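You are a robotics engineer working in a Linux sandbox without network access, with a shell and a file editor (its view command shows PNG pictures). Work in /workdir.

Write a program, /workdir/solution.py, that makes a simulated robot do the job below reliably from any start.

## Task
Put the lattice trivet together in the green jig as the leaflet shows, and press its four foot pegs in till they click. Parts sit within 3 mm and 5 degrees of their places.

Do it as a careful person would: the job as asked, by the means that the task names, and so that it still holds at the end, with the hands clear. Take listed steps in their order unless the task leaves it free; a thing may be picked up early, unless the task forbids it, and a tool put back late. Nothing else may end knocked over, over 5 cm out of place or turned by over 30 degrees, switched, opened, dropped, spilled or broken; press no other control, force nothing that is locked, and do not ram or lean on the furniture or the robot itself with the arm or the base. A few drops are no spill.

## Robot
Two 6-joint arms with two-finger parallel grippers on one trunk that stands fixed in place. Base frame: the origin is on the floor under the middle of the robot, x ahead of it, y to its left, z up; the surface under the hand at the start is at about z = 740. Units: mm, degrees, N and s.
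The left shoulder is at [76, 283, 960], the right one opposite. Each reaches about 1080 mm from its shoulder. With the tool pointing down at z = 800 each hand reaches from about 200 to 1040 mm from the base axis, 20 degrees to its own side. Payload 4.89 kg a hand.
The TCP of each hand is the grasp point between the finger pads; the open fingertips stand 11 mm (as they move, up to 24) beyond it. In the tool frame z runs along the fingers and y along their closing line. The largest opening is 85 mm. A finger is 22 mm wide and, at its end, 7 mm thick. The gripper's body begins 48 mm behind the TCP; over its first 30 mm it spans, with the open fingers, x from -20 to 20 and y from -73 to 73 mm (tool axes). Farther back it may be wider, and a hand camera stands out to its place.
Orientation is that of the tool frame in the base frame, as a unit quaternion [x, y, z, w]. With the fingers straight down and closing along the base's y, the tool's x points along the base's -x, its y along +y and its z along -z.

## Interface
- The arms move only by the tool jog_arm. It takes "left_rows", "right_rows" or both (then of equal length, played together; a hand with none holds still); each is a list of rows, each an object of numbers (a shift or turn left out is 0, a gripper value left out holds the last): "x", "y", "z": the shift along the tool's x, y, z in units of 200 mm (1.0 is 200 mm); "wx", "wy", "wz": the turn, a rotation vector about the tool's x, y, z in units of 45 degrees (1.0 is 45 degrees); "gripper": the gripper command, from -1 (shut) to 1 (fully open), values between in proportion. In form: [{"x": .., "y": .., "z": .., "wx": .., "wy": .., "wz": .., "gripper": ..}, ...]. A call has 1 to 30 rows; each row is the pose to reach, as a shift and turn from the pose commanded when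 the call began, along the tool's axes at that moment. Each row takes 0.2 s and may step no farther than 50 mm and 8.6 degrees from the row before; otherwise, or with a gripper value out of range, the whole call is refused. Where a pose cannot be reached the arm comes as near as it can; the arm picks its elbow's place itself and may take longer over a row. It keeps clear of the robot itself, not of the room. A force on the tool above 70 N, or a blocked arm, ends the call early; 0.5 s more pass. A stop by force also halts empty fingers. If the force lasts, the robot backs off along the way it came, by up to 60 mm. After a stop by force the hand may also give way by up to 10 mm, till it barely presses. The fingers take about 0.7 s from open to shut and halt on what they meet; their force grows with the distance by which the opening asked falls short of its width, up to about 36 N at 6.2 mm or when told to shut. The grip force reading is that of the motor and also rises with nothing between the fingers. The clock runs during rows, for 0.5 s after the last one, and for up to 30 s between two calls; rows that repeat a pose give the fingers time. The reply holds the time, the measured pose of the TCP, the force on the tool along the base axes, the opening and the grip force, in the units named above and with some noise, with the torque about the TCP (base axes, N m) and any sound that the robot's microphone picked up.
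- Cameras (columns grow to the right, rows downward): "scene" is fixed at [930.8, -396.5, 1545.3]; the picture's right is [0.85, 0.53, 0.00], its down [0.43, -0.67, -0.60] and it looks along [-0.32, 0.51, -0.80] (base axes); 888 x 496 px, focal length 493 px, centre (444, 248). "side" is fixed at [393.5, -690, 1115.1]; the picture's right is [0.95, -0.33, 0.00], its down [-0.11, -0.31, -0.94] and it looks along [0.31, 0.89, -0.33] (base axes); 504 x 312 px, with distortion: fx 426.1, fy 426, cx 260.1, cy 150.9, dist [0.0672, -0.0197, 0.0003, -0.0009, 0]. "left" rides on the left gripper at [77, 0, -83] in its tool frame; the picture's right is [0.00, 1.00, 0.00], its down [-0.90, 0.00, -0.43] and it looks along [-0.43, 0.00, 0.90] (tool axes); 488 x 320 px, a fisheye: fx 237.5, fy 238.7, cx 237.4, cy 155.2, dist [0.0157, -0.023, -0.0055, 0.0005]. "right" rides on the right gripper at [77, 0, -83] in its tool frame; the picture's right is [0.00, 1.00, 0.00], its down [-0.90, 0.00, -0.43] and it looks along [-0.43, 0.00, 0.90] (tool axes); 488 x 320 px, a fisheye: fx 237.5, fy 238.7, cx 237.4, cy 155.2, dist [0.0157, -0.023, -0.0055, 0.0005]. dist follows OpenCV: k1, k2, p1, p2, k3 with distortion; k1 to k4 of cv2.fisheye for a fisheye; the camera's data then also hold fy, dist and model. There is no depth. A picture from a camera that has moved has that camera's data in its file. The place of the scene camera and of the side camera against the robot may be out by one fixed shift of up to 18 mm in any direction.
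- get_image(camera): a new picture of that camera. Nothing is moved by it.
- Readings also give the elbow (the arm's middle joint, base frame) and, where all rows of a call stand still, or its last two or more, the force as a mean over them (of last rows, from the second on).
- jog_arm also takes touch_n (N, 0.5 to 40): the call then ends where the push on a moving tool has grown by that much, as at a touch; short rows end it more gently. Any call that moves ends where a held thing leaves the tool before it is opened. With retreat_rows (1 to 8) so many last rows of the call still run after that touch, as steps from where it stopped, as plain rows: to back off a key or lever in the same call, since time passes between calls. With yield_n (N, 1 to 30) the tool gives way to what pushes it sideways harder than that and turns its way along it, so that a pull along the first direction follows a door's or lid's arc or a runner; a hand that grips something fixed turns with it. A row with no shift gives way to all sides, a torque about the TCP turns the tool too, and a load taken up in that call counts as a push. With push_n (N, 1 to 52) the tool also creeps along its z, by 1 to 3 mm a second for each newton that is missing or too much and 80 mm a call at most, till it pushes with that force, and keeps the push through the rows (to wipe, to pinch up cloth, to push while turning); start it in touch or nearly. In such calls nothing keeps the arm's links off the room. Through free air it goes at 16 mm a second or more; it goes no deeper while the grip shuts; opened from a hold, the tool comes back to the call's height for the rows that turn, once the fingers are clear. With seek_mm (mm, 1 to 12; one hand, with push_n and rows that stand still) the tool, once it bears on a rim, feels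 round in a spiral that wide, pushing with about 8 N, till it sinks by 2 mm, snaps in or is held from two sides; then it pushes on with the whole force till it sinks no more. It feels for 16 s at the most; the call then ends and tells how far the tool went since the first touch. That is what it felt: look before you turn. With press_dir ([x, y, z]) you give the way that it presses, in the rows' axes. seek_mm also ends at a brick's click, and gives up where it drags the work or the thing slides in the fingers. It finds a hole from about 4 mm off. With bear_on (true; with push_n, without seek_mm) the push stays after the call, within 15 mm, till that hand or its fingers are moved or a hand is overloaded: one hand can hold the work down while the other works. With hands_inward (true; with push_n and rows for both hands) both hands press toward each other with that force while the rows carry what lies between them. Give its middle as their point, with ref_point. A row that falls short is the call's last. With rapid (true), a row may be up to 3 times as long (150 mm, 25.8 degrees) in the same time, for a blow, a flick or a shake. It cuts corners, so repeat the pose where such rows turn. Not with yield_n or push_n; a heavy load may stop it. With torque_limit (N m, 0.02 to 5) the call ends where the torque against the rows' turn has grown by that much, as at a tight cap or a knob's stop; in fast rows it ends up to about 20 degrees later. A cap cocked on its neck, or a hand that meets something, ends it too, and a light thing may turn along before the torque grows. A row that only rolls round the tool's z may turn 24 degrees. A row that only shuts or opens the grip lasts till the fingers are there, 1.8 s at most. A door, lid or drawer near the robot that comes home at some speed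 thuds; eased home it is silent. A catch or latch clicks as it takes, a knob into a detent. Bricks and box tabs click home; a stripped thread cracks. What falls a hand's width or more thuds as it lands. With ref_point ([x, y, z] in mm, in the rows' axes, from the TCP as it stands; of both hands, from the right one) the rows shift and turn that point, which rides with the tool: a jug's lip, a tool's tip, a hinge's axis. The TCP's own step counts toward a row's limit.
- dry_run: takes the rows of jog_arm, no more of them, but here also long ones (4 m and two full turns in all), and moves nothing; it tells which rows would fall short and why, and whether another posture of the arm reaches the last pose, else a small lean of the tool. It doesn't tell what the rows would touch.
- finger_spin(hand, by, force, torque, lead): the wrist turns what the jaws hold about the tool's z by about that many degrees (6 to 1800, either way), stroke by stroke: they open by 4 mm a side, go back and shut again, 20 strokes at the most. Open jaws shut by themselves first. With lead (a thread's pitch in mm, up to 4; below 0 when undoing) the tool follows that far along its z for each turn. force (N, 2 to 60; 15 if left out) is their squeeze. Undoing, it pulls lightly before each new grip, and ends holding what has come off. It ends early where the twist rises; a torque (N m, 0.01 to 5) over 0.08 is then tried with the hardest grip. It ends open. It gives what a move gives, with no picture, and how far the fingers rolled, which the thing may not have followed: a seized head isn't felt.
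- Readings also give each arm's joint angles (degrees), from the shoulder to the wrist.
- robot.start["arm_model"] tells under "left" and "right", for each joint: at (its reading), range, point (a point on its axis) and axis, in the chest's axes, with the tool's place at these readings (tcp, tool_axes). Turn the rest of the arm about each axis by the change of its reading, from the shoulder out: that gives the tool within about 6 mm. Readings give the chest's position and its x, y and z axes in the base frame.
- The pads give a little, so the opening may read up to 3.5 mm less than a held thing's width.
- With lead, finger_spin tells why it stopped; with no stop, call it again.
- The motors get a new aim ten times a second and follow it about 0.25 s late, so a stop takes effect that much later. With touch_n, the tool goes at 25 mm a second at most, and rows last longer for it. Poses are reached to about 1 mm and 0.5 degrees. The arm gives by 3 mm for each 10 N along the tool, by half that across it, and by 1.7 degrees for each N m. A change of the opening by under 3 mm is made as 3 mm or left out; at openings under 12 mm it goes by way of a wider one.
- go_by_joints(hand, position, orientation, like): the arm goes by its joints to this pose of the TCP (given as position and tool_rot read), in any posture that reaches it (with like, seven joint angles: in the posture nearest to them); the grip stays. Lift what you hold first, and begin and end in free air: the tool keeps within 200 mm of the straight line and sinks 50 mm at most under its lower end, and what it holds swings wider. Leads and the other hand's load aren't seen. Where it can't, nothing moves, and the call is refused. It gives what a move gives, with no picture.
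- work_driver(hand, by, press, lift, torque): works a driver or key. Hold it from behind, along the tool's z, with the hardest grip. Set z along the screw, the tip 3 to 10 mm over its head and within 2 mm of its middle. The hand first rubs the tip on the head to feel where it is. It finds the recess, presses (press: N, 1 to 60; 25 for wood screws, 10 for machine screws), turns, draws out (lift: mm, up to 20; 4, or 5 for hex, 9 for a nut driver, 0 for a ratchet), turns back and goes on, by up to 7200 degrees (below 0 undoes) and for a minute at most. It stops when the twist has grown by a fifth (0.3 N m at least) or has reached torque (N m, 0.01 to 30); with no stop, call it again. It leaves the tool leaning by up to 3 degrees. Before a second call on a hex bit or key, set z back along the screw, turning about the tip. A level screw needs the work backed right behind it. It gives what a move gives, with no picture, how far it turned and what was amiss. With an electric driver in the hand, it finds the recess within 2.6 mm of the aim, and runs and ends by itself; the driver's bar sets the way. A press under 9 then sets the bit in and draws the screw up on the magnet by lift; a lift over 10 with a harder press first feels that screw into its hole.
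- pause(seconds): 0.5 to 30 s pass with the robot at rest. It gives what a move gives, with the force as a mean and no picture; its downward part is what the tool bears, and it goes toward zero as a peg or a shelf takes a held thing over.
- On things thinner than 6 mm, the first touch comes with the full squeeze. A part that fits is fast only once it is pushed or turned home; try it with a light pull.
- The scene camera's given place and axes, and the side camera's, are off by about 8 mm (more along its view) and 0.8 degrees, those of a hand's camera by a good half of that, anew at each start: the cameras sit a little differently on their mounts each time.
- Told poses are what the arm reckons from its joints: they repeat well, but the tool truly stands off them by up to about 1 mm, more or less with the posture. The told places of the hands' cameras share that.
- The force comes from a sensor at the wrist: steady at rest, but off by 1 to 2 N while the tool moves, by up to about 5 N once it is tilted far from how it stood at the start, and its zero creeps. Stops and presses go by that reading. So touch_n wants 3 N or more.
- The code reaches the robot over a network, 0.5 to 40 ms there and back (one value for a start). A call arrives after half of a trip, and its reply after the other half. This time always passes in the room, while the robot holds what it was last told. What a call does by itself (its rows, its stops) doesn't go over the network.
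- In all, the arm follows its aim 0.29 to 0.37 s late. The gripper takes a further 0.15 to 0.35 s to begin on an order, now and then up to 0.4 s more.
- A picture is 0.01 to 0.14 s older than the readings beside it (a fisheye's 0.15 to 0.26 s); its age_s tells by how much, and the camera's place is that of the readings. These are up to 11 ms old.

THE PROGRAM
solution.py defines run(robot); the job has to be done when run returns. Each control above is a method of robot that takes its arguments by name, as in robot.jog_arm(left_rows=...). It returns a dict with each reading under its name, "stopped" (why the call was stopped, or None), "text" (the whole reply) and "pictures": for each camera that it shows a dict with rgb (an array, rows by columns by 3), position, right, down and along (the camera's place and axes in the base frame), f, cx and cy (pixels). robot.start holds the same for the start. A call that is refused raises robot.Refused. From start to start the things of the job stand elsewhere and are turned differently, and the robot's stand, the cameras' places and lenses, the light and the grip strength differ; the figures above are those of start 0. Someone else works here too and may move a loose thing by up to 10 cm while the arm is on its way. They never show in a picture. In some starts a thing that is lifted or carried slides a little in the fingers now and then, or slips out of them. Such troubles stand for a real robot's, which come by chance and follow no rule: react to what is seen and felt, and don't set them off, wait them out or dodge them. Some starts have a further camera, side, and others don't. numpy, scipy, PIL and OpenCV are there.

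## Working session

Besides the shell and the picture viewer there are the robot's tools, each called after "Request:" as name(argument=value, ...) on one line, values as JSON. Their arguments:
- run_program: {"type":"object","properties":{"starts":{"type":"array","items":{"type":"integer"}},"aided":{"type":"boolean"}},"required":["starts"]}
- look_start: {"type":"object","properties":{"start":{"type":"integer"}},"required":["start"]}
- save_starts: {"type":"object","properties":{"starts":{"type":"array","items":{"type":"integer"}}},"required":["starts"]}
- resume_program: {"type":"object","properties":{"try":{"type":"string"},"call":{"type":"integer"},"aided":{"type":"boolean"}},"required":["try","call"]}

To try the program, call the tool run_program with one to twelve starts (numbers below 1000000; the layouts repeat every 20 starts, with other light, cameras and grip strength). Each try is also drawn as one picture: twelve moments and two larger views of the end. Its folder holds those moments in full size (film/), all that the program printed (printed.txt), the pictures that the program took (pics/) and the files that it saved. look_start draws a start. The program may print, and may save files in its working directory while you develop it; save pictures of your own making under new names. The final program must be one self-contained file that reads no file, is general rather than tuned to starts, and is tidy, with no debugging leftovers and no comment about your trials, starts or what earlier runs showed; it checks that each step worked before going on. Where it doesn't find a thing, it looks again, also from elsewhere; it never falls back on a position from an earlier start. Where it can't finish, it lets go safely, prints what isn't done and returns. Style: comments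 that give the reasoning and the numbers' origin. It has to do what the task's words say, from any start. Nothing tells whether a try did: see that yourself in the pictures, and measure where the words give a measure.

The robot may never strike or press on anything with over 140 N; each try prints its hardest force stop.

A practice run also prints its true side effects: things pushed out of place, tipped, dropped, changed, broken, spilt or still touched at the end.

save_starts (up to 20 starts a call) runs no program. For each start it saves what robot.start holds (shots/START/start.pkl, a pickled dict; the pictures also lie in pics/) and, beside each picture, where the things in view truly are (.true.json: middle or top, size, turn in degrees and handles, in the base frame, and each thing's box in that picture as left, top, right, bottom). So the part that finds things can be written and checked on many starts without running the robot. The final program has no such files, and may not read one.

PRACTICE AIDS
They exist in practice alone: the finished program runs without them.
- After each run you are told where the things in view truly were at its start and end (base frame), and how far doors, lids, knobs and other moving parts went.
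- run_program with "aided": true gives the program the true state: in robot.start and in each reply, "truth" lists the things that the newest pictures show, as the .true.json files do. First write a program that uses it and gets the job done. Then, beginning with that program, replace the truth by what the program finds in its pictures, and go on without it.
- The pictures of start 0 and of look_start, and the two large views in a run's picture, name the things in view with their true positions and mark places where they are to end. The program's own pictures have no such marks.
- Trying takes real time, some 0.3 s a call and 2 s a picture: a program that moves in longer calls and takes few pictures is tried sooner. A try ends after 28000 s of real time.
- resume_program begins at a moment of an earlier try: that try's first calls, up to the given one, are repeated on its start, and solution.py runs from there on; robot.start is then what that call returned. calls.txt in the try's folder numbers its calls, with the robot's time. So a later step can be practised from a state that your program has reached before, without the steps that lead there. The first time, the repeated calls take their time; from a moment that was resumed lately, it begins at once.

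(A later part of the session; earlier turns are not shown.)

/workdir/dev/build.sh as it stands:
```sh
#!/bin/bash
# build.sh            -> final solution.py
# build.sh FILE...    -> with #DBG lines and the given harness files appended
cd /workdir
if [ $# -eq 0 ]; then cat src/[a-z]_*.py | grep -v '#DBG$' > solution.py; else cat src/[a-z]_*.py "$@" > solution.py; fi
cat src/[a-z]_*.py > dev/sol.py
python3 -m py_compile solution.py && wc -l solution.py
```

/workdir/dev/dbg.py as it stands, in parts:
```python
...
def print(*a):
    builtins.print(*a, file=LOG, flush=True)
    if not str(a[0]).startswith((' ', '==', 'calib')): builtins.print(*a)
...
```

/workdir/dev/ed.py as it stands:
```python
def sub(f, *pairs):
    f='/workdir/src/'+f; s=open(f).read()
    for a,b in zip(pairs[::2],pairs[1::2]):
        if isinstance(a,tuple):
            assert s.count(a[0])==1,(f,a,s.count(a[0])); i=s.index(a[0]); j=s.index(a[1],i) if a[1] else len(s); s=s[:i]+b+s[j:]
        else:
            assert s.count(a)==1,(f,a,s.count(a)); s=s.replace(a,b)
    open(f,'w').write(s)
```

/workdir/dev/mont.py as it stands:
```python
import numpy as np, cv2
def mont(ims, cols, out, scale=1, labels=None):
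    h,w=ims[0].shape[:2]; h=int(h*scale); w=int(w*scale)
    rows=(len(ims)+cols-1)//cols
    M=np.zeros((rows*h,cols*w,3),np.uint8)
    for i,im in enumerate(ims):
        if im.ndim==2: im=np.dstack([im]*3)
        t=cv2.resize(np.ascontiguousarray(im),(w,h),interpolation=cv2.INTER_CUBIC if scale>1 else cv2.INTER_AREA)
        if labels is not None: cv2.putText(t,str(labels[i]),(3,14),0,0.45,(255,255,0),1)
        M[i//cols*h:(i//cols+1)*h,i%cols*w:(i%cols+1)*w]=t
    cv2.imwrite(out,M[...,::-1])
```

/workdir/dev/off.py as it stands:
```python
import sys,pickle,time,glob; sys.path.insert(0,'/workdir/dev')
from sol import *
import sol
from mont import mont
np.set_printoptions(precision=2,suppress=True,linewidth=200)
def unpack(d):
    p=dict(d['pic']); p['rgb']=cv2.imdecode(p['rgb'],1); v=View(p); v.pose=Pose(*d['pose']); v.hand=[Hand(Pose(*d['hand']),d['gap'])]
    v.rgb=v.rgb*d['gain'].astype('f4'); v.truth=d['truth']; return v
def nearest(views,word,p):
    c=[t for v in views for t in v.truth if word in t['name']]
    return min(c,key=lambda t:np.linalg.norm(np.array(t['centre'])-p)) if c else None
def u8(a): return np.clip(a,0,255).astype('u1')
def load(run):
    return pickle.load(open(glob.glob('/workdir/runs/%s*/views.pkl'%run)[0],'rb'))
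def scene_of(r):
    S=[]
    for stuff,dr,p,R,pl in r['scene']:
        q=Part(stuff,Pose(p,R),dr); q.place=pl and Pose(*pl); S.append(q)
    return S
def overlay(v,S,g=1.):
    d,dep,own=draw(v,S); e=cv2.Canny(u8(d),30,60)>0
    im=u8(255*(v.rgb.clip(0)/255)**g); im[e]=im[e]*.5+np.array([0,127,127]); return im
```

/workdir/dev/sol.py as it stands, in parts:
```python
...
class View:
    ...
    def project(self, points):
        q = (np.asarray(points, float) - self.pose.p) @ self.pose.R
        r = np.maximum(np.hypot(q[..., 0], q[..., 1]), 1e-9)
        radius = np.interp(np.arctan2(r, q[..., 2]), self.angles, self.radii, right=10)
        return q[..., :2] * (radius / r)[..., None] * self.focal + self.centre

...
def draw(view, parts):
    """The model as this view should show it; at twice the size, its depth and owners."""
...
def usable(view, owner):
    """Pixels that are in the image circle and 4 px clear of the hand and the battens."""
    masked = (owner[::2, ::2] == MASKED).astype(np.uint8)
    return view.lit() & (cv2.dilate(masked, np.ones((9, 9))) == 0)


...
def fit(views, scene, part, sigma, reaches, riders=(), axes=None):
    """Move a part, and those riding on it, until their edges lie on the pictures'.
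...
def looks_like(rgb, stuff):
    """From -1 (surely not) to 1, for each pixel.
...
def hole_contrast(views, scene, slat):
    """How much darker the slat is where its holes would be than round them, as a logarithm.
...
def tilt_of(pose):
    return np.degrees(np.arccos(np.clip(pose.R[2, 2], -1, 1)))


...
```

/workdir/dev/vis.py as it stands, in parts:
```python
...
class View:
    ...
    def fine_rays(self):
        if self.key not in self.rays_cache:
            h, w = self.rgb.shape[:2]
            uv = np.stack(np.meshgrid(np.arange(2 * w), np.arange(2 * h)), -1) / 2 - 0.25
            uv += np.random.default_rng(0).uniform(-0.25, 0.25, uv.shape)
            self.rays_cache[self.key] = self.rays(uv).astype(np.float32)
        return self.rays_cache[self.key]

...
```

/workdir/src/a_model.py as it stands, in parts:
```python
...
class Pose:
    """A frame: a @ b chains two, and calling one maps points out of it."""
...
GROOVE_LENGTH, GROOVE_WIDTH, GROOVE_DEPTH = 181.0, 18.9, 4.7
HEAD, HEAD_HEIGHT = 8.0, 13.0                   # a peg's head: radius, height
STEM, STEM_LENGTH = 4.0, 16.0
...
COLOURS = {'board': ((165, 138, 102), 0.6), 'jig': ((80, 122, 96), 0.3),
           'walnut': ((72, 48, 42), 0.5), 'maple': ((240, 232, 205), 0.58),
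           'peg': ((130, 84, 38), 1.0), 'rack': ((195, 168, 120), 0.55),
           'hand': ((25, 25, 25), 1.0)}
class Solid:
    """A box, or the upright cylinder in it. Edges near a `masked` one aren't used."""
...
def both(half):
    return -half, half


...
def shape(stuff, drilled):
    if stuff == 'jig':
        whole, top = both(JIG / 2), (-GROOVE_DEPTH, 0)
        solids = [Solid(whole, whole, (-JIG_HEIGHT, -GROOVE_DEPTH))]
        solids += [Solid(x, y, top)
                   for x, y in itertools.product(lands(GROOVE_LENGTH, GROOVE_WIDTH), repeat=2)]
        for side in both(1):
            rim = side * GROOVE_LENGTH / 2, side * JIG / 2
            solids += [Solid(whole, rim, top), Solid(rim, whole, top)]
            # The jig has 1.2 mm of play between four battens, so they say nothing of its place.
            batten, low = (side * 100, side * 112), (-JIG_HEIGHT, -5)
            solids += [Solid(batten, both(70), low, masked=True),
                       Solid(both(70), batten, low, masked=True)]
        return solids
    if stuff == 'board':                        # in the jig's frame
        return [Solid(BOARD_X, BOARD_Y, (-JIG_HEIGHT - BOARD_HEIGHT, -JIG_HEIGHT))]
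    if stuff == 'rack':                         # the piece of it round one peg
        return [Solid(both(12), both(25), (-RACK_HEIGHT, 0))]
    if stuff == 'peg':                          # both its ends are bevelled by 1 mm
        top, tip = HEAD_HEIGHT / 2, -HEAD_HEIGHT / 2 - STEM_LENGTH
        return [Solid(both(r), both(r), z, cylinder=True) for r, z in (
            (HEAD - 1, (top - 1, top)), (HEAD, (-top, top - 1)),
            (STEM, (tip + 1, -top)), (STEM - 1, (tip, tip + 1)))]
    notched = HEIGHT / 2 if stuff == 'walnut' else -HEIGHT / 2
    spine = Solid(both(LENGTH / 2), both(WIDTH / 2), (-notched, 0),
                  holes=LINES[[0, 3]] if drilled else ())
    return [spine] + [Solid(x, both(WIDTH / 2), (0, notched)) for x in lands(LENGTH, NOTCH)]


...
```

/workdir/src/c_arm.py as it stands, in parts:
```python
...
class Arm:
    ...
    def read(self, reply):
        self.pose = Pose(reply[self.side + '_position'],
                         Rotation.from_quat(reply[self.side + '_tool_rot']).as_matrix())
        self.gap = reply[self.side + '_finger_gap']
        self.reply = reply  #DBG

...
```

View /workdir/pics/a.png

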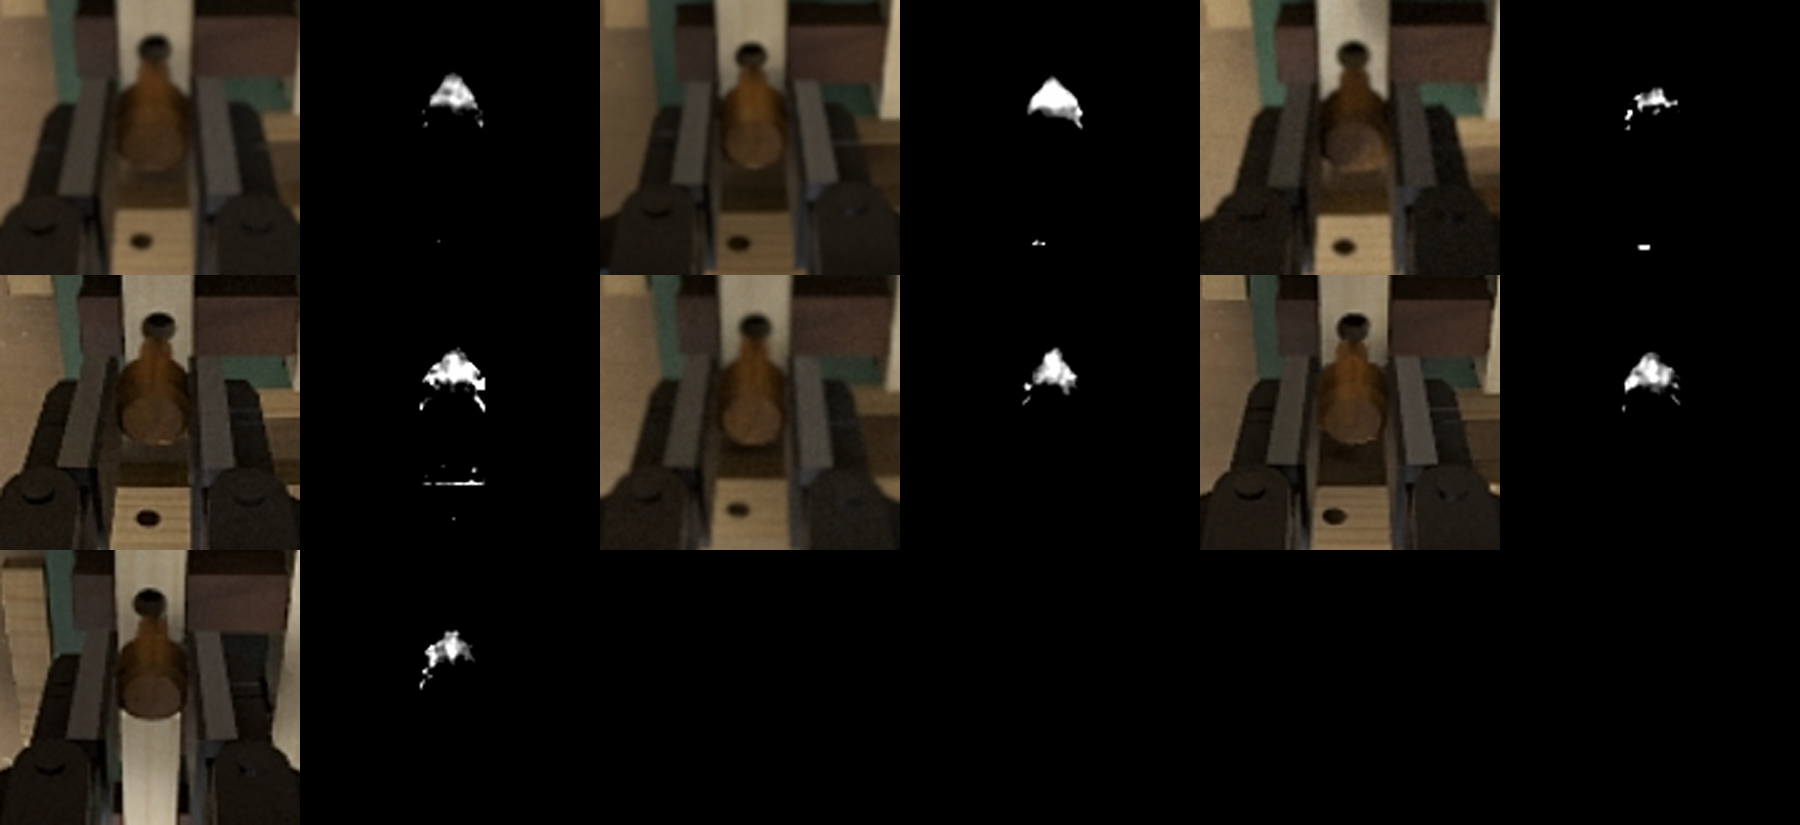

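```bash
cd /workdir/dev; cat > t17.py <<'E'
from off import *
cases=[]
for s in (41,43,44,45,46,47,48,49,50,51,52):
    R=load('011_start%d'%s); prev=None
    for i,r in enumerate(R):
        if r['load'] is None: prev=None; continue
        S=scene_of(r); n=len([q for q in S if q.stuff in('jig','board','rack')]); p=S[n+r['load']]
        if p.stuff!='peg' or prev is not None: continue
        prev=1; v=unpack(r['view']); T=v.hand[0].pose; g=T@Pose(*r['held'])
        if tilt_of(g)>3: continue
        fit([v],S,S[0],(3,3,1,.3,.3,1),(4,2),riders=[q for q in S if q.place])
        cases.append((s,i,v,S,p,g))
pickle.dump([(s,i) for s,i,*_ in cases],open('/tmp/pegcases.pkl','wb'))
print(len(cases))
orig=sol.shape
def mk(hb,hz,tb,tz,R=8,L=16):
    top,tip=6.5,-6.5-L
    sols=[Solid(both(r),both(r),z,cylinder=True) for r,z in ((R-hb,(top-hz,top)),(R,(-top,top-hz)),(4,(tip+tz,-top)),(4-tb,(tip,tip+tz)))]
    sol.shape=lambda st,d: sols if st=='peg' else orig(st,d)
for par in ((1,1,1,1),(2,2,1,1),(1,1,2,2),(2,2,2,2),(1.5,1.5,1.5,1.5),(1,1,1,1,7.5),(1.5,1.5,1.5,3),(1,1,1.5,3)):
    mk(*par); o=[]
    for s,i,v,S,p,g in cases:
        p.pose=g; c=fit([v],S,p,(2,1,.1,.3,0,.5),(4,2),axes=np.eye(3)); x=(p.pose.p-g.p)[0]
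        p.pose=g; f=fit([v],S,p,(10,1,10,.3,0,.5),(4,3,2),axes=np.eye(3)); d=p.pose.p-g.p
        o.append((g.p[0]>S[0].pose.p[0],c,x,f,d[0],d[2]))
    o=np.array(o); print(par,'far',np.median(o[o[:,0]==1,1:],0),'near',np.median(o[o[:,0]==0,1:],0))
E
python3 t17.py
```

```text
39
(1, 1, 1, 1) far [ 0.51  0.26  0.69  1.73 -3.27] near [ 0.69 -0.91  0.99  3.49 -5.38]
(2, 2, 1, 1) far [ 0.54  0.32  0.59  1.27 -1.41] near [ 0.94  0.    1.    1.87 -2.4 ]
(1, 1, 2, 2) far [ 0.51  0.22  0.62  0.79 -0.92] near [ 0.72 -0.91  0.96  3.31 -5.12]
(2, 2, 2, 2) far [ 0.53  0.22  0.59  0.72 -1.16] near [ 0.93 -0.06  0.98  1.9  -2.2 ]
(1.5, 1.5, 1.5, 1.5) far [ 0.53  0.24  0.57  1.23 -1.49] near [ 0.82 -0.41  1.    2.51 -3.88]
(1, 1, 1, 1, 7.5) far [ 0.58 -0.24  0.62  0.95 -1.55] near [ 0.94 -0.33  1.    1.35 -2.2 ]
(1.5, 1.5, 1.5, 3) far [ 0.49  0.1   0.57  1.   -1.88] near [ 0.8  -0.5   0.92  2.63 -3.67]
(1, 1, 1.5, 3) far [ 0.48  0.02  0.59  0.5  -1.37] near [ 0.76 -0.91  0.92  3.24 -5.09]
```

```bash
cd /workdir/dev; cat > t15.py <<'E'
from off import *
ims=[]
for run,ids in (('011_start46',(53,60,61,62,65,68,72)),('011_start50',(65,68,71,79,80))):
  R=load(run)
  for i in ids:
    r=R[i]; v=unpack(r['view']); S=scene_of(r)
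    t=min([t for t in v.truth if 'peg' in t['name']],key=lambda t:np.linalg.norm(t['centre']-v.hand[0].pose((0,0,30))))
    uv=v.project(t['centre']).astype(int)
    ims.append(u8(255*(v.rgb/255)**.6)[uv[1]-32:uv[1]+32,uv[0]-32:uv[0]+32])
mont(ims,4,'/workdir/pics/a.png',scale=7)
print(t)
E
python3 t15.py
```

```text
{'name': 'foot peg', 'centre': [635.0, 39.0, 785.0], 'size': [16.0, 16.0, 29.0], 'yaw': -90.0, 'tilt': 0, 'foot_top_z': [770.0, 800.0]}
```

View /workdir/pics/a.png

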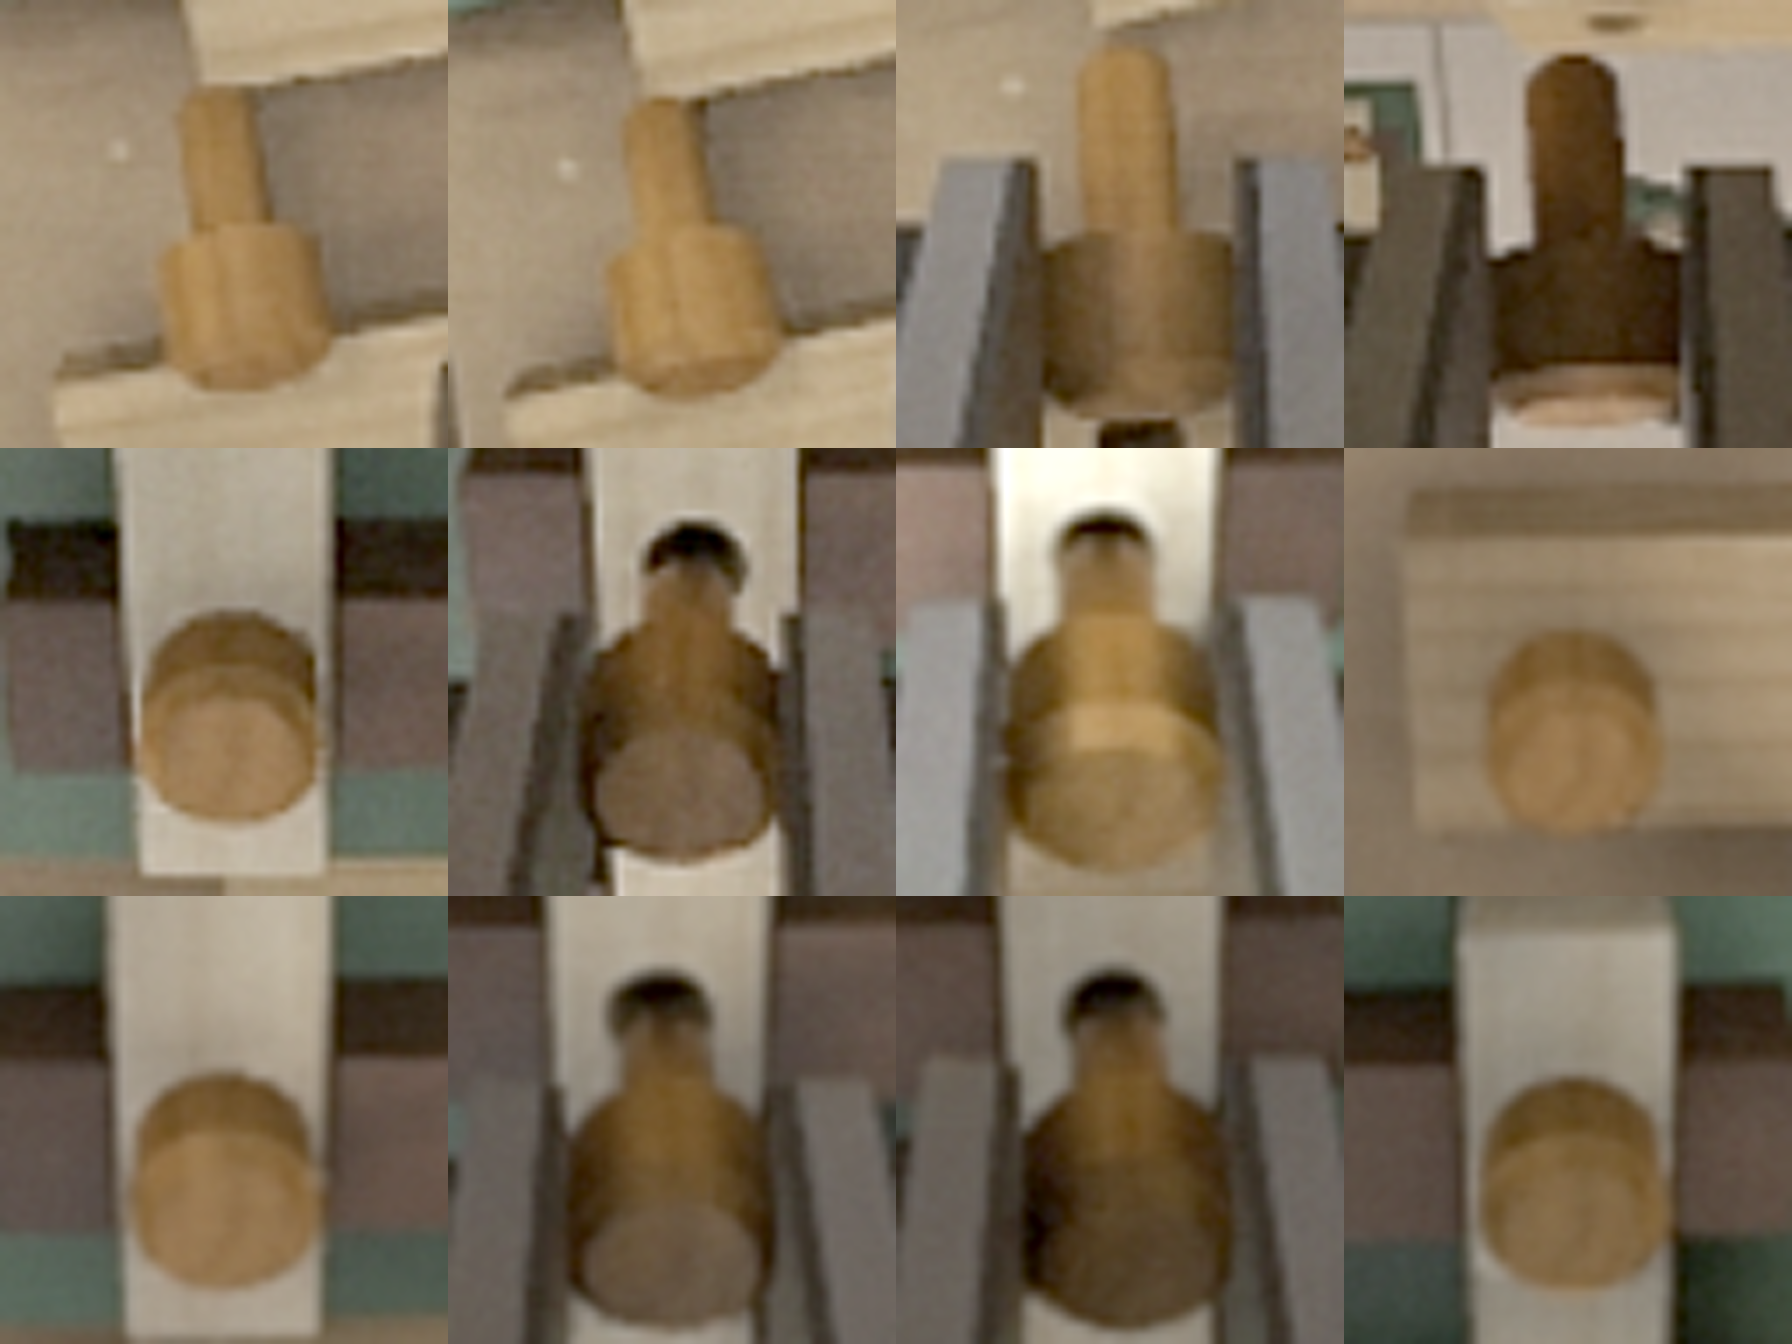

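```bash
cd /workdir/dev; python3 - <<'E'
s=open('t17.py').read()
s=s.replace("((1,1,1,1),(2,2,1,1),(1,1,2,2),(2,2,2,2),(1.5,1.5,1.5,1.5),(1,1,1,1,7.5),(1.5,1.5,1.5,3),(1,1,1.5,3))","((2,2,1,2),(2,3,1,2),(2.5,2.5,1,2),(1.7,2,1,2,7.75),(2,2,1,2,7.75),(2,2,1.5,2),(2,2,1,3))")
open('t17.py','w').write(s)
E
python3 t17.py
```

```text
39
(2, 2, 1, 2) far [ 0.53  0.21  0.59  0.78 -1.35] near [ 0.92 -0.06  0.97  1.82 -2.15]
(2, 3, 1, 2) far [ 0.51  0.3   0.59  0.53 -0.1 ] near [ 0.98  0.28  0.96  0.98 -0.8 ]
(2.5, 2.5, 1, 2) far [ 0.56  0.29  0.61  0.72 -0.45] near [ 1.    0.33  0.98  1.01 -0.71]
(1.7, 2, 1, 2, 7.75) far [ 0.54  0.04  0.63  0.14 -0.26] near [ 1.    0.1   1.    0.68 -0.5 ]
(2, 2, 1, 2, 7.75) far [ 0.54  0.04  0.58  0.13 -0.26] near [ 1.    0.13  1.    0.54 -0.41]
(2, 2, 1.5, 2) far [ 0.53  0.22  0.59  0.72 -1.38] near [ 0.93 -0.06  0.98  1.9  -2.2 ]
(2, 2, 1, 3) far [ 0.49  0.2   0.6   0.38 -0.84] near [ 0.92 -0.08  0.94  1.82 -2.37]
```

```bash
cd /workdir/dev; cat > t15.py <<'E'
from off import *
ims=[]
for run,ids in (('011_start41',(58,59,60,67,68,69)),('011_start49',(52,53,54,55,56,57))):
  R=load(run)
  for i in ids:
    r=R[i]; v=unpack(r['view']); S=scene_of(r)
    t=[t for q in ids for t in R[q]['view']['truth'] if 'peg' in t['name'] and t['tilt']>5][0]
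    uv=v.project(t['centre']).astype(int)
    c=lambda im: cv2.getRectSubPix(im,(80,80),(float(uv[0]),float(uv[1])))
    ims+=[c(u8(v.rgb)),c(u8(127+127*looks_like(v.rgb,'peg')))]
mont(ims,6,'/workdir/pics/a.png',scale=3)
E
python3 t15.py
```

```text
(no output)
```

View /workdir/pics/a.png

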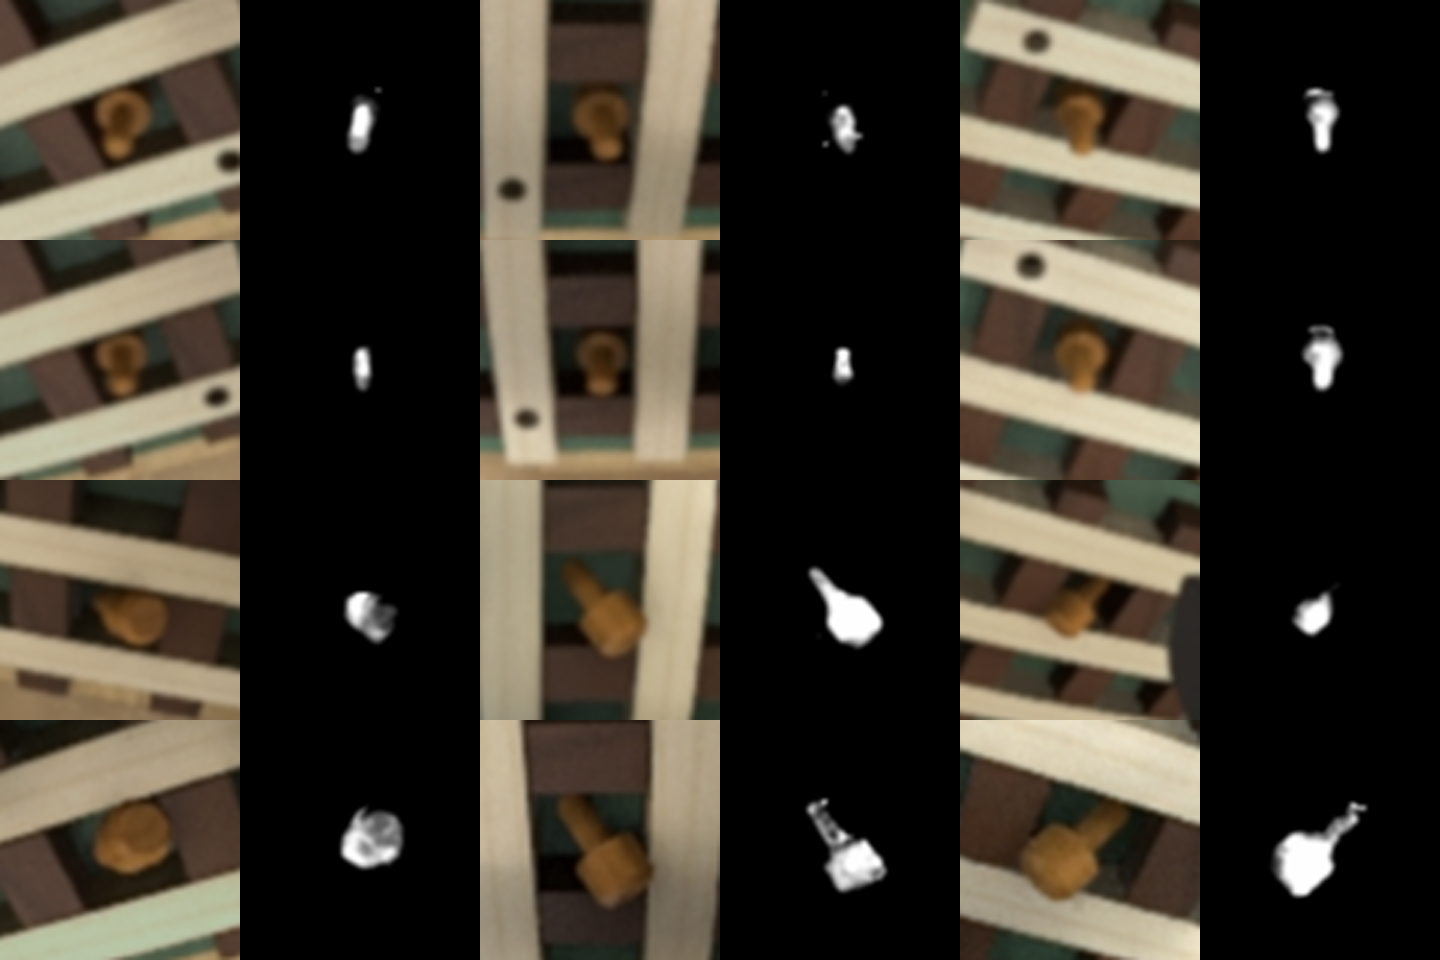

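```bash
cd /workdir/dev; python3 - <<'E'
from ed import sub
sub('a_model.py',"HEAD, HEAD_HEIGHT = 8.0, 13.0 ","HEAD, HEAD_HEIGHT = 7.8, 13.0 ",
"# both its ends are bevelled by 1 mm","# both its ends are bevelled",
"""(HEAD - 1, (top - 1, top)), (HEAD, (-top, top - 1)),
            (STEM, (tip + 1, -top)), (STEM - 1, (tip, tip + 1)))]""","""(HEAD - 2, (top - 2, top)), (HEAD, (-top, top - 2)),
            (STEM, (tip + 2, -top)), (STEM - 1, (tip, tip + 2)))]""")
E
./build.sh dev/dbg.py; cat > t18.py <<'E'
from off import *
rng=np.random.default_rng(0); D={}
for s in (40,41,43,44,45,46,47,48,49,50,51,52):
    R=load('011_start%d'%s)
    for i,r in enumerate(R[:80]):
        if len(r['scene'])<14 or (i%2 and s not in (41,49)): continue
        v=unpack(r['view']); S=scene_of(r)
        drawn,depth,owner=draw(v,S); o=owner[::2,::2]; ok=usable(v,owner)
        log=np.log(cv2.GaussianBlur(v.rgb,None,.8)+1)-np.log(np.float32(COLOURS['board'][0]))
        f=np.dstack([log[...,1],log[...,0]-log[...,1],log[...,2]-log[...,1]])
        for stuff in ('peg','board','rack','walnut','maple','jig','table'):
            m=np.isin(o,[k for k,p in enumerate(S) if p.stuff==stuff] if stuff!='table' else [63])
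            if stuff=='table': m&=(v.pose.R@v.fine_rays[::2,::2].reshape(-1,3).T)[2].reshape(o.shape)<-.75
            m=(cv2.erode(m.astype('u1'),np.ones((5,5) if stuff=='peg' else (9,9)))>0)&ok
            x=f[m]
            if len(x): D.setdefault(stuff if not(stuff=='peg' and r['load'] is not None and S[len(S)-12+r['load']].stuff=='peg') else 'heldpeg',[]).append(x[rng.integers(len(x),size=min(200,len(x)))])
D={k:np.vstack(v) for k,v in D.items()}; pickle.dump(D,open('/tmp/col.pkl','wb'))
ims=[]
for a,b in ((0,2),(1,2)):
  for k,x in D.items():
    im=np.zeros((240,240,3),'u1'); rg={0:(-3,1),1:(-.6,.6),2:(-1.2,.8)}
    H=np.histogram2d(x[:,b],x[:,a],240,[rg[b],rg[a]])[0][::-1]; H=cv2.GaussianBlur(H,None,1); im[:]=(255*(H/H.max())**.35)[...,None]
    im[int(240-1.2/2*240),:,2]=255; im[:,int(-rg[a][0]/(rg[a][1]-rg[a][0])*240),2]=255
    ims.append(im)
mont(ims,len(D),'/workdir/pics/a.png',labels=list(D)*2)
for k,x in D.items(): print(k,len(x),np.percentile(x,[5,50,95],axis=0).T)
E
python3 t18.py
```

```text
1521 solution.py
board 73200 [[-0.56  0.    0.38]
 [-0.05 -0.    0.05]
 [-0.07  0.    0.06]]
walnut 67777 [[-2.31 -0.96 -0.28]
 [ 0.02  0.13  0.34]
 [-0.36  0.06  0.18]]
table 41318 [[-1.05 -0.26  0.32]
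 [-0.12 -0.02  0.03]
 [ 0.03  0.12  0.21]]
peg 29477 [[-1.11 -0.45  0.17]
 [ 0.11  0.21  0.32]
 [-0.92 -0.46 -0.24]]
rack 38994 [[-0.84 -0.03  0.6 ]
 [-0.05  0.01  0.11]
 [-0.27 -0.07 -0.  ]]
jig 62099 [[-1.32 -0.46  0.19]
 [-0.52 -0.43 -0.34]
 [-0.    0.1   0.16]]
maple 50734 [[-0.65  0.27  0.76]
 [-0.23 -0.11 -0.04]
 [ 0.01  0.13  0.25]]
heldpeg 9200 [[-1.93 -1.07  0.01]
 [ 0.1   0.22  0.39]
 [-0.97 -0.48 -0.04]]
```

View /workdir/pics/a.png

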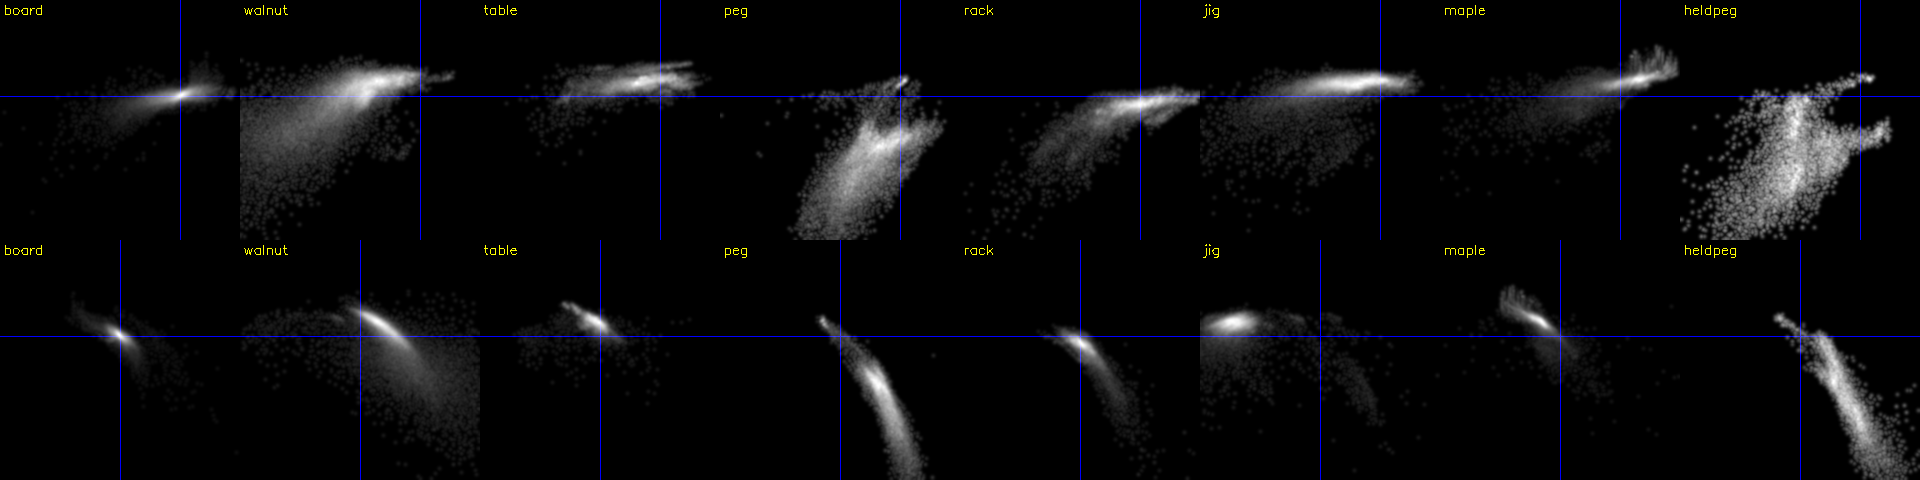

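```bash
cd /workdir/dev; cat > t19.py <<'E'
import pickle,numpy as np,itertools
D=pickle.load(open('/tmp/col.pkl','rb')); res=[]
def rates(a,b,c,d):
    return {k:np.mean((a*x[:,0]-x[:,2]-b>0)&(x[:,1]+d*x[:,0]-c>0)) for k,x in D.items()}
for p in itertools.product((.1,.15,.2,.25,.3,.45),(.1,.13,.16,.2,.24),(.05,.07,.1,.12),(0,.03,.06)):
    r=rates(*p); res.append((1-r['peg']+3*(r['rack']+r['walnut']+r['board']+r['table']+r['jig']),p,r))
res.sort(key=lambda r:r[0])
for c,p,r in res[:6]+[(0,(.45,.13,.07,0),rates(.45,.13,.07,0))]: print('%.3f'%c,p,{k:round(float(v),3) for k,v in r.items()})
E
python3 t19.py; cat t12.py; python3 - <<'E'
from off import *
# hole contrast in the pick views
import re
for s in (41,43,44,45,46,47,48,49,50,51,52):
    R=load('011_start%d'%s); o=[]
    for i,r in enumerate(R[:-1]):
        if r['load'] is None and R[i+1]['load'] is not None:
            S=scene_of(r); p=S[len(S)-12+R[i+1]['load']]
            if p.stuff=='peg': continue
            v=unpack(r['view']); fit([v],S,p,(6,6,0,0,0,3),(10,4,2),axes=np.eye(3)); c=hole_contrast([v],S,p)
            o.append('%s%s %s'%('D' if p.drilled else 'p',p.stuff[0],c and round(c,2)))
    print(s,*o,sep=' | ')
E
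```

```text
0.118 (0.3, 0.1, 0.12, 0.06) {'board': 0.0, 'walnut': 0.004, 'table': 0.0, 'peg': 0.936, 'rack': 0.01, 'jig': 0.004, 'maple': 0.001, 'heldpeg': 0.647}
0.122 (0.25, 0.1, 0.12, 0.06) {'board': 0.0, 'walnut': 0.007, 'table': 0.0, 'peg': 0.945, 'rack': 0.011, 'jig': 0.004, 'maple': 0.001, 'heldpeg': 0.683}
0.124 (0.3, 0.13, 0.12, 0.06) {'board': 0.0, 'walnut': 0.003, 'table': 0.0, 'peg': 0.926, 'rack': 0.01, 'jig': 0.004, 'maple': 0.001, 'heldpeg': 0.621}
0.124 (0.3, 0.1, 0.1, 0.06) {'board': 0.0, 'walnut': 0.004, 'table': 0.0, 'peg': 0.944, 'rack': 0.015, 'jig': 0.004, 'maple': 0.001, 'heldpeg': 0.662}
0.126 (0.25, 0.13, 0.12, 0.06) {'board': 0.0, 'walnut': 0.006, 'table': 0.0, 'peg': 0.936, 'rack': 0.011, 'jig': 0.004, 'maple': 0.001, 'heldpeg': 0.668}
0.127 (0.3, 0.13, 0.1, 0.06) {'board': 0.0, 'walnut': 0.003, 'table': 0.0, 'peg': 0.934, 'rack': 0.013, 'jig': 0.004, 'maple': 0.001, 'heldpeg': 0.633}
0.000 (0.45, 0.13, 0.07, 0) {'board': 0.0, 'walnut': 0.001, 'table': 0.0, 'peg': 0.854, 'rack': 0.006, 'jig': 0.002, 'maple': 0.001, 'heldpeg': 0.423}
from off import *
import builtins
exec(open('dbg.py').read().split('LOG =')[0].replace('precision=1','precision=1'))
sol.print=print
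def job_of(r):
    j=Job.__new__(Job); S=scene_of(r); j.jig=S[0]; j.racks=[p for p in S if p.stuff=='rack']; j.parts=[p for p in S[1:] if p.stuff not in ('rack','board')]
    class A: level=r['level']
    j.arm=A; return j
def redo(R,ids,stuff,half=200):
    j=job_of(R[ids[0]]); V=[unpack(R[i]['view']) for i in ids]; floor=Floor(j.jig,j.scene()); t=time.time()
    c=np.mean([v.pose((0,0,200)) for v in V],0)
    S=spots(V,j.scene(),stuff,j.board()+np.arange(-7,56,6.2),c[:2],(half,half),floor); print(ids,[('%.2f'%s,np.round(j.jig.pose.inv()(p.p))) for s,p in S[:3]],'%.1fs'%(time.time()-t))
    j.identify(V,stuff,S[0][1],True); print('      %.1fs'%(time.time()-t)); return j,V
if __name__=='__main__':
    R=load('010_start22')
    for i in (24,27,30,45,48,51,54): redo(R,[i,i+1,i+2],'walnut')
    R=load('010_start21')
    redo(R,[18,19,20],'walnut')
    for i in (62,65,70,73): redo(R,[i,i+1,i+2],'peg')
41 | Dw 0.57 | Dw 0.78 | pw -0.1 | pw -0.04 | pm -0.0 | pm -0.0 | pm 0.0 | pm 0.01 | Dm 1.13 | Dm 1.38
43 | Dw 0.17 | Dw 0.21 | pw -0.08 | pw -0.08 | pm 0.0 | pm 0.01 | Dm 1.32 | Dm 1.38
44 | Dw 0.46 | Dw 0.72 | pw -0.09 | pw -0.03 | pm 0.0 | pm 0.02 | Dm 1.3 | Dm 1.29
45 | Dw 0.65 | Dw 0.43 | pw -0.14 | pw -0.15 | pm -0.0 | pm 0.01 | Dm 1.0 | Dm 1.19
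46 | Dw 0.67 | Dw 1.0 | pw -0.08 | pw -0.08 | pm 0.0 | pm 0.0 | Dm 0.78 | Dm 1.2
47 | Dw 0.42 | Dw 0.51 | pw -0.1 | pw -0.07 | pm 0.0 | pm 0.0 | Dm 0.76 | Dm 1.02
48 | Dw 1.02 | Dw 0.7 | pw -0.08 | pw -0.08 | pm 0.0 | pm 0.0 | Dm 1.02 | Dm 1.19
49 | Dw 1.21 | Dw 0.98 | pw -0.15 | pw -0.09 | pw -0.08 | pm 0.01 | pm 0.01 | Dm 1.0 | Dm 1.15
50 | Dw 0.46 | Dw 0.64 | pw -0.16 | pw -0.1 | pw -0.04 | pm -0.0 | pm 0.02 | pm 0.01 | Dm 1.22 | Dm 1.28
51 | Dw 0.52 | Dw 1.43 | pw -0.07 | pw -0.11 | pm -0.0 | pm -0.0 | pm 0.01 | pm -0.0 | Dm 0.63 | Dm 1.04
52 | Dw 0.68 | Dw 0.97 | pw -0.06 | pw -0.05 | pm 0.0 | pm 0.01 | Dm 1.44 | Dm 1.29
```

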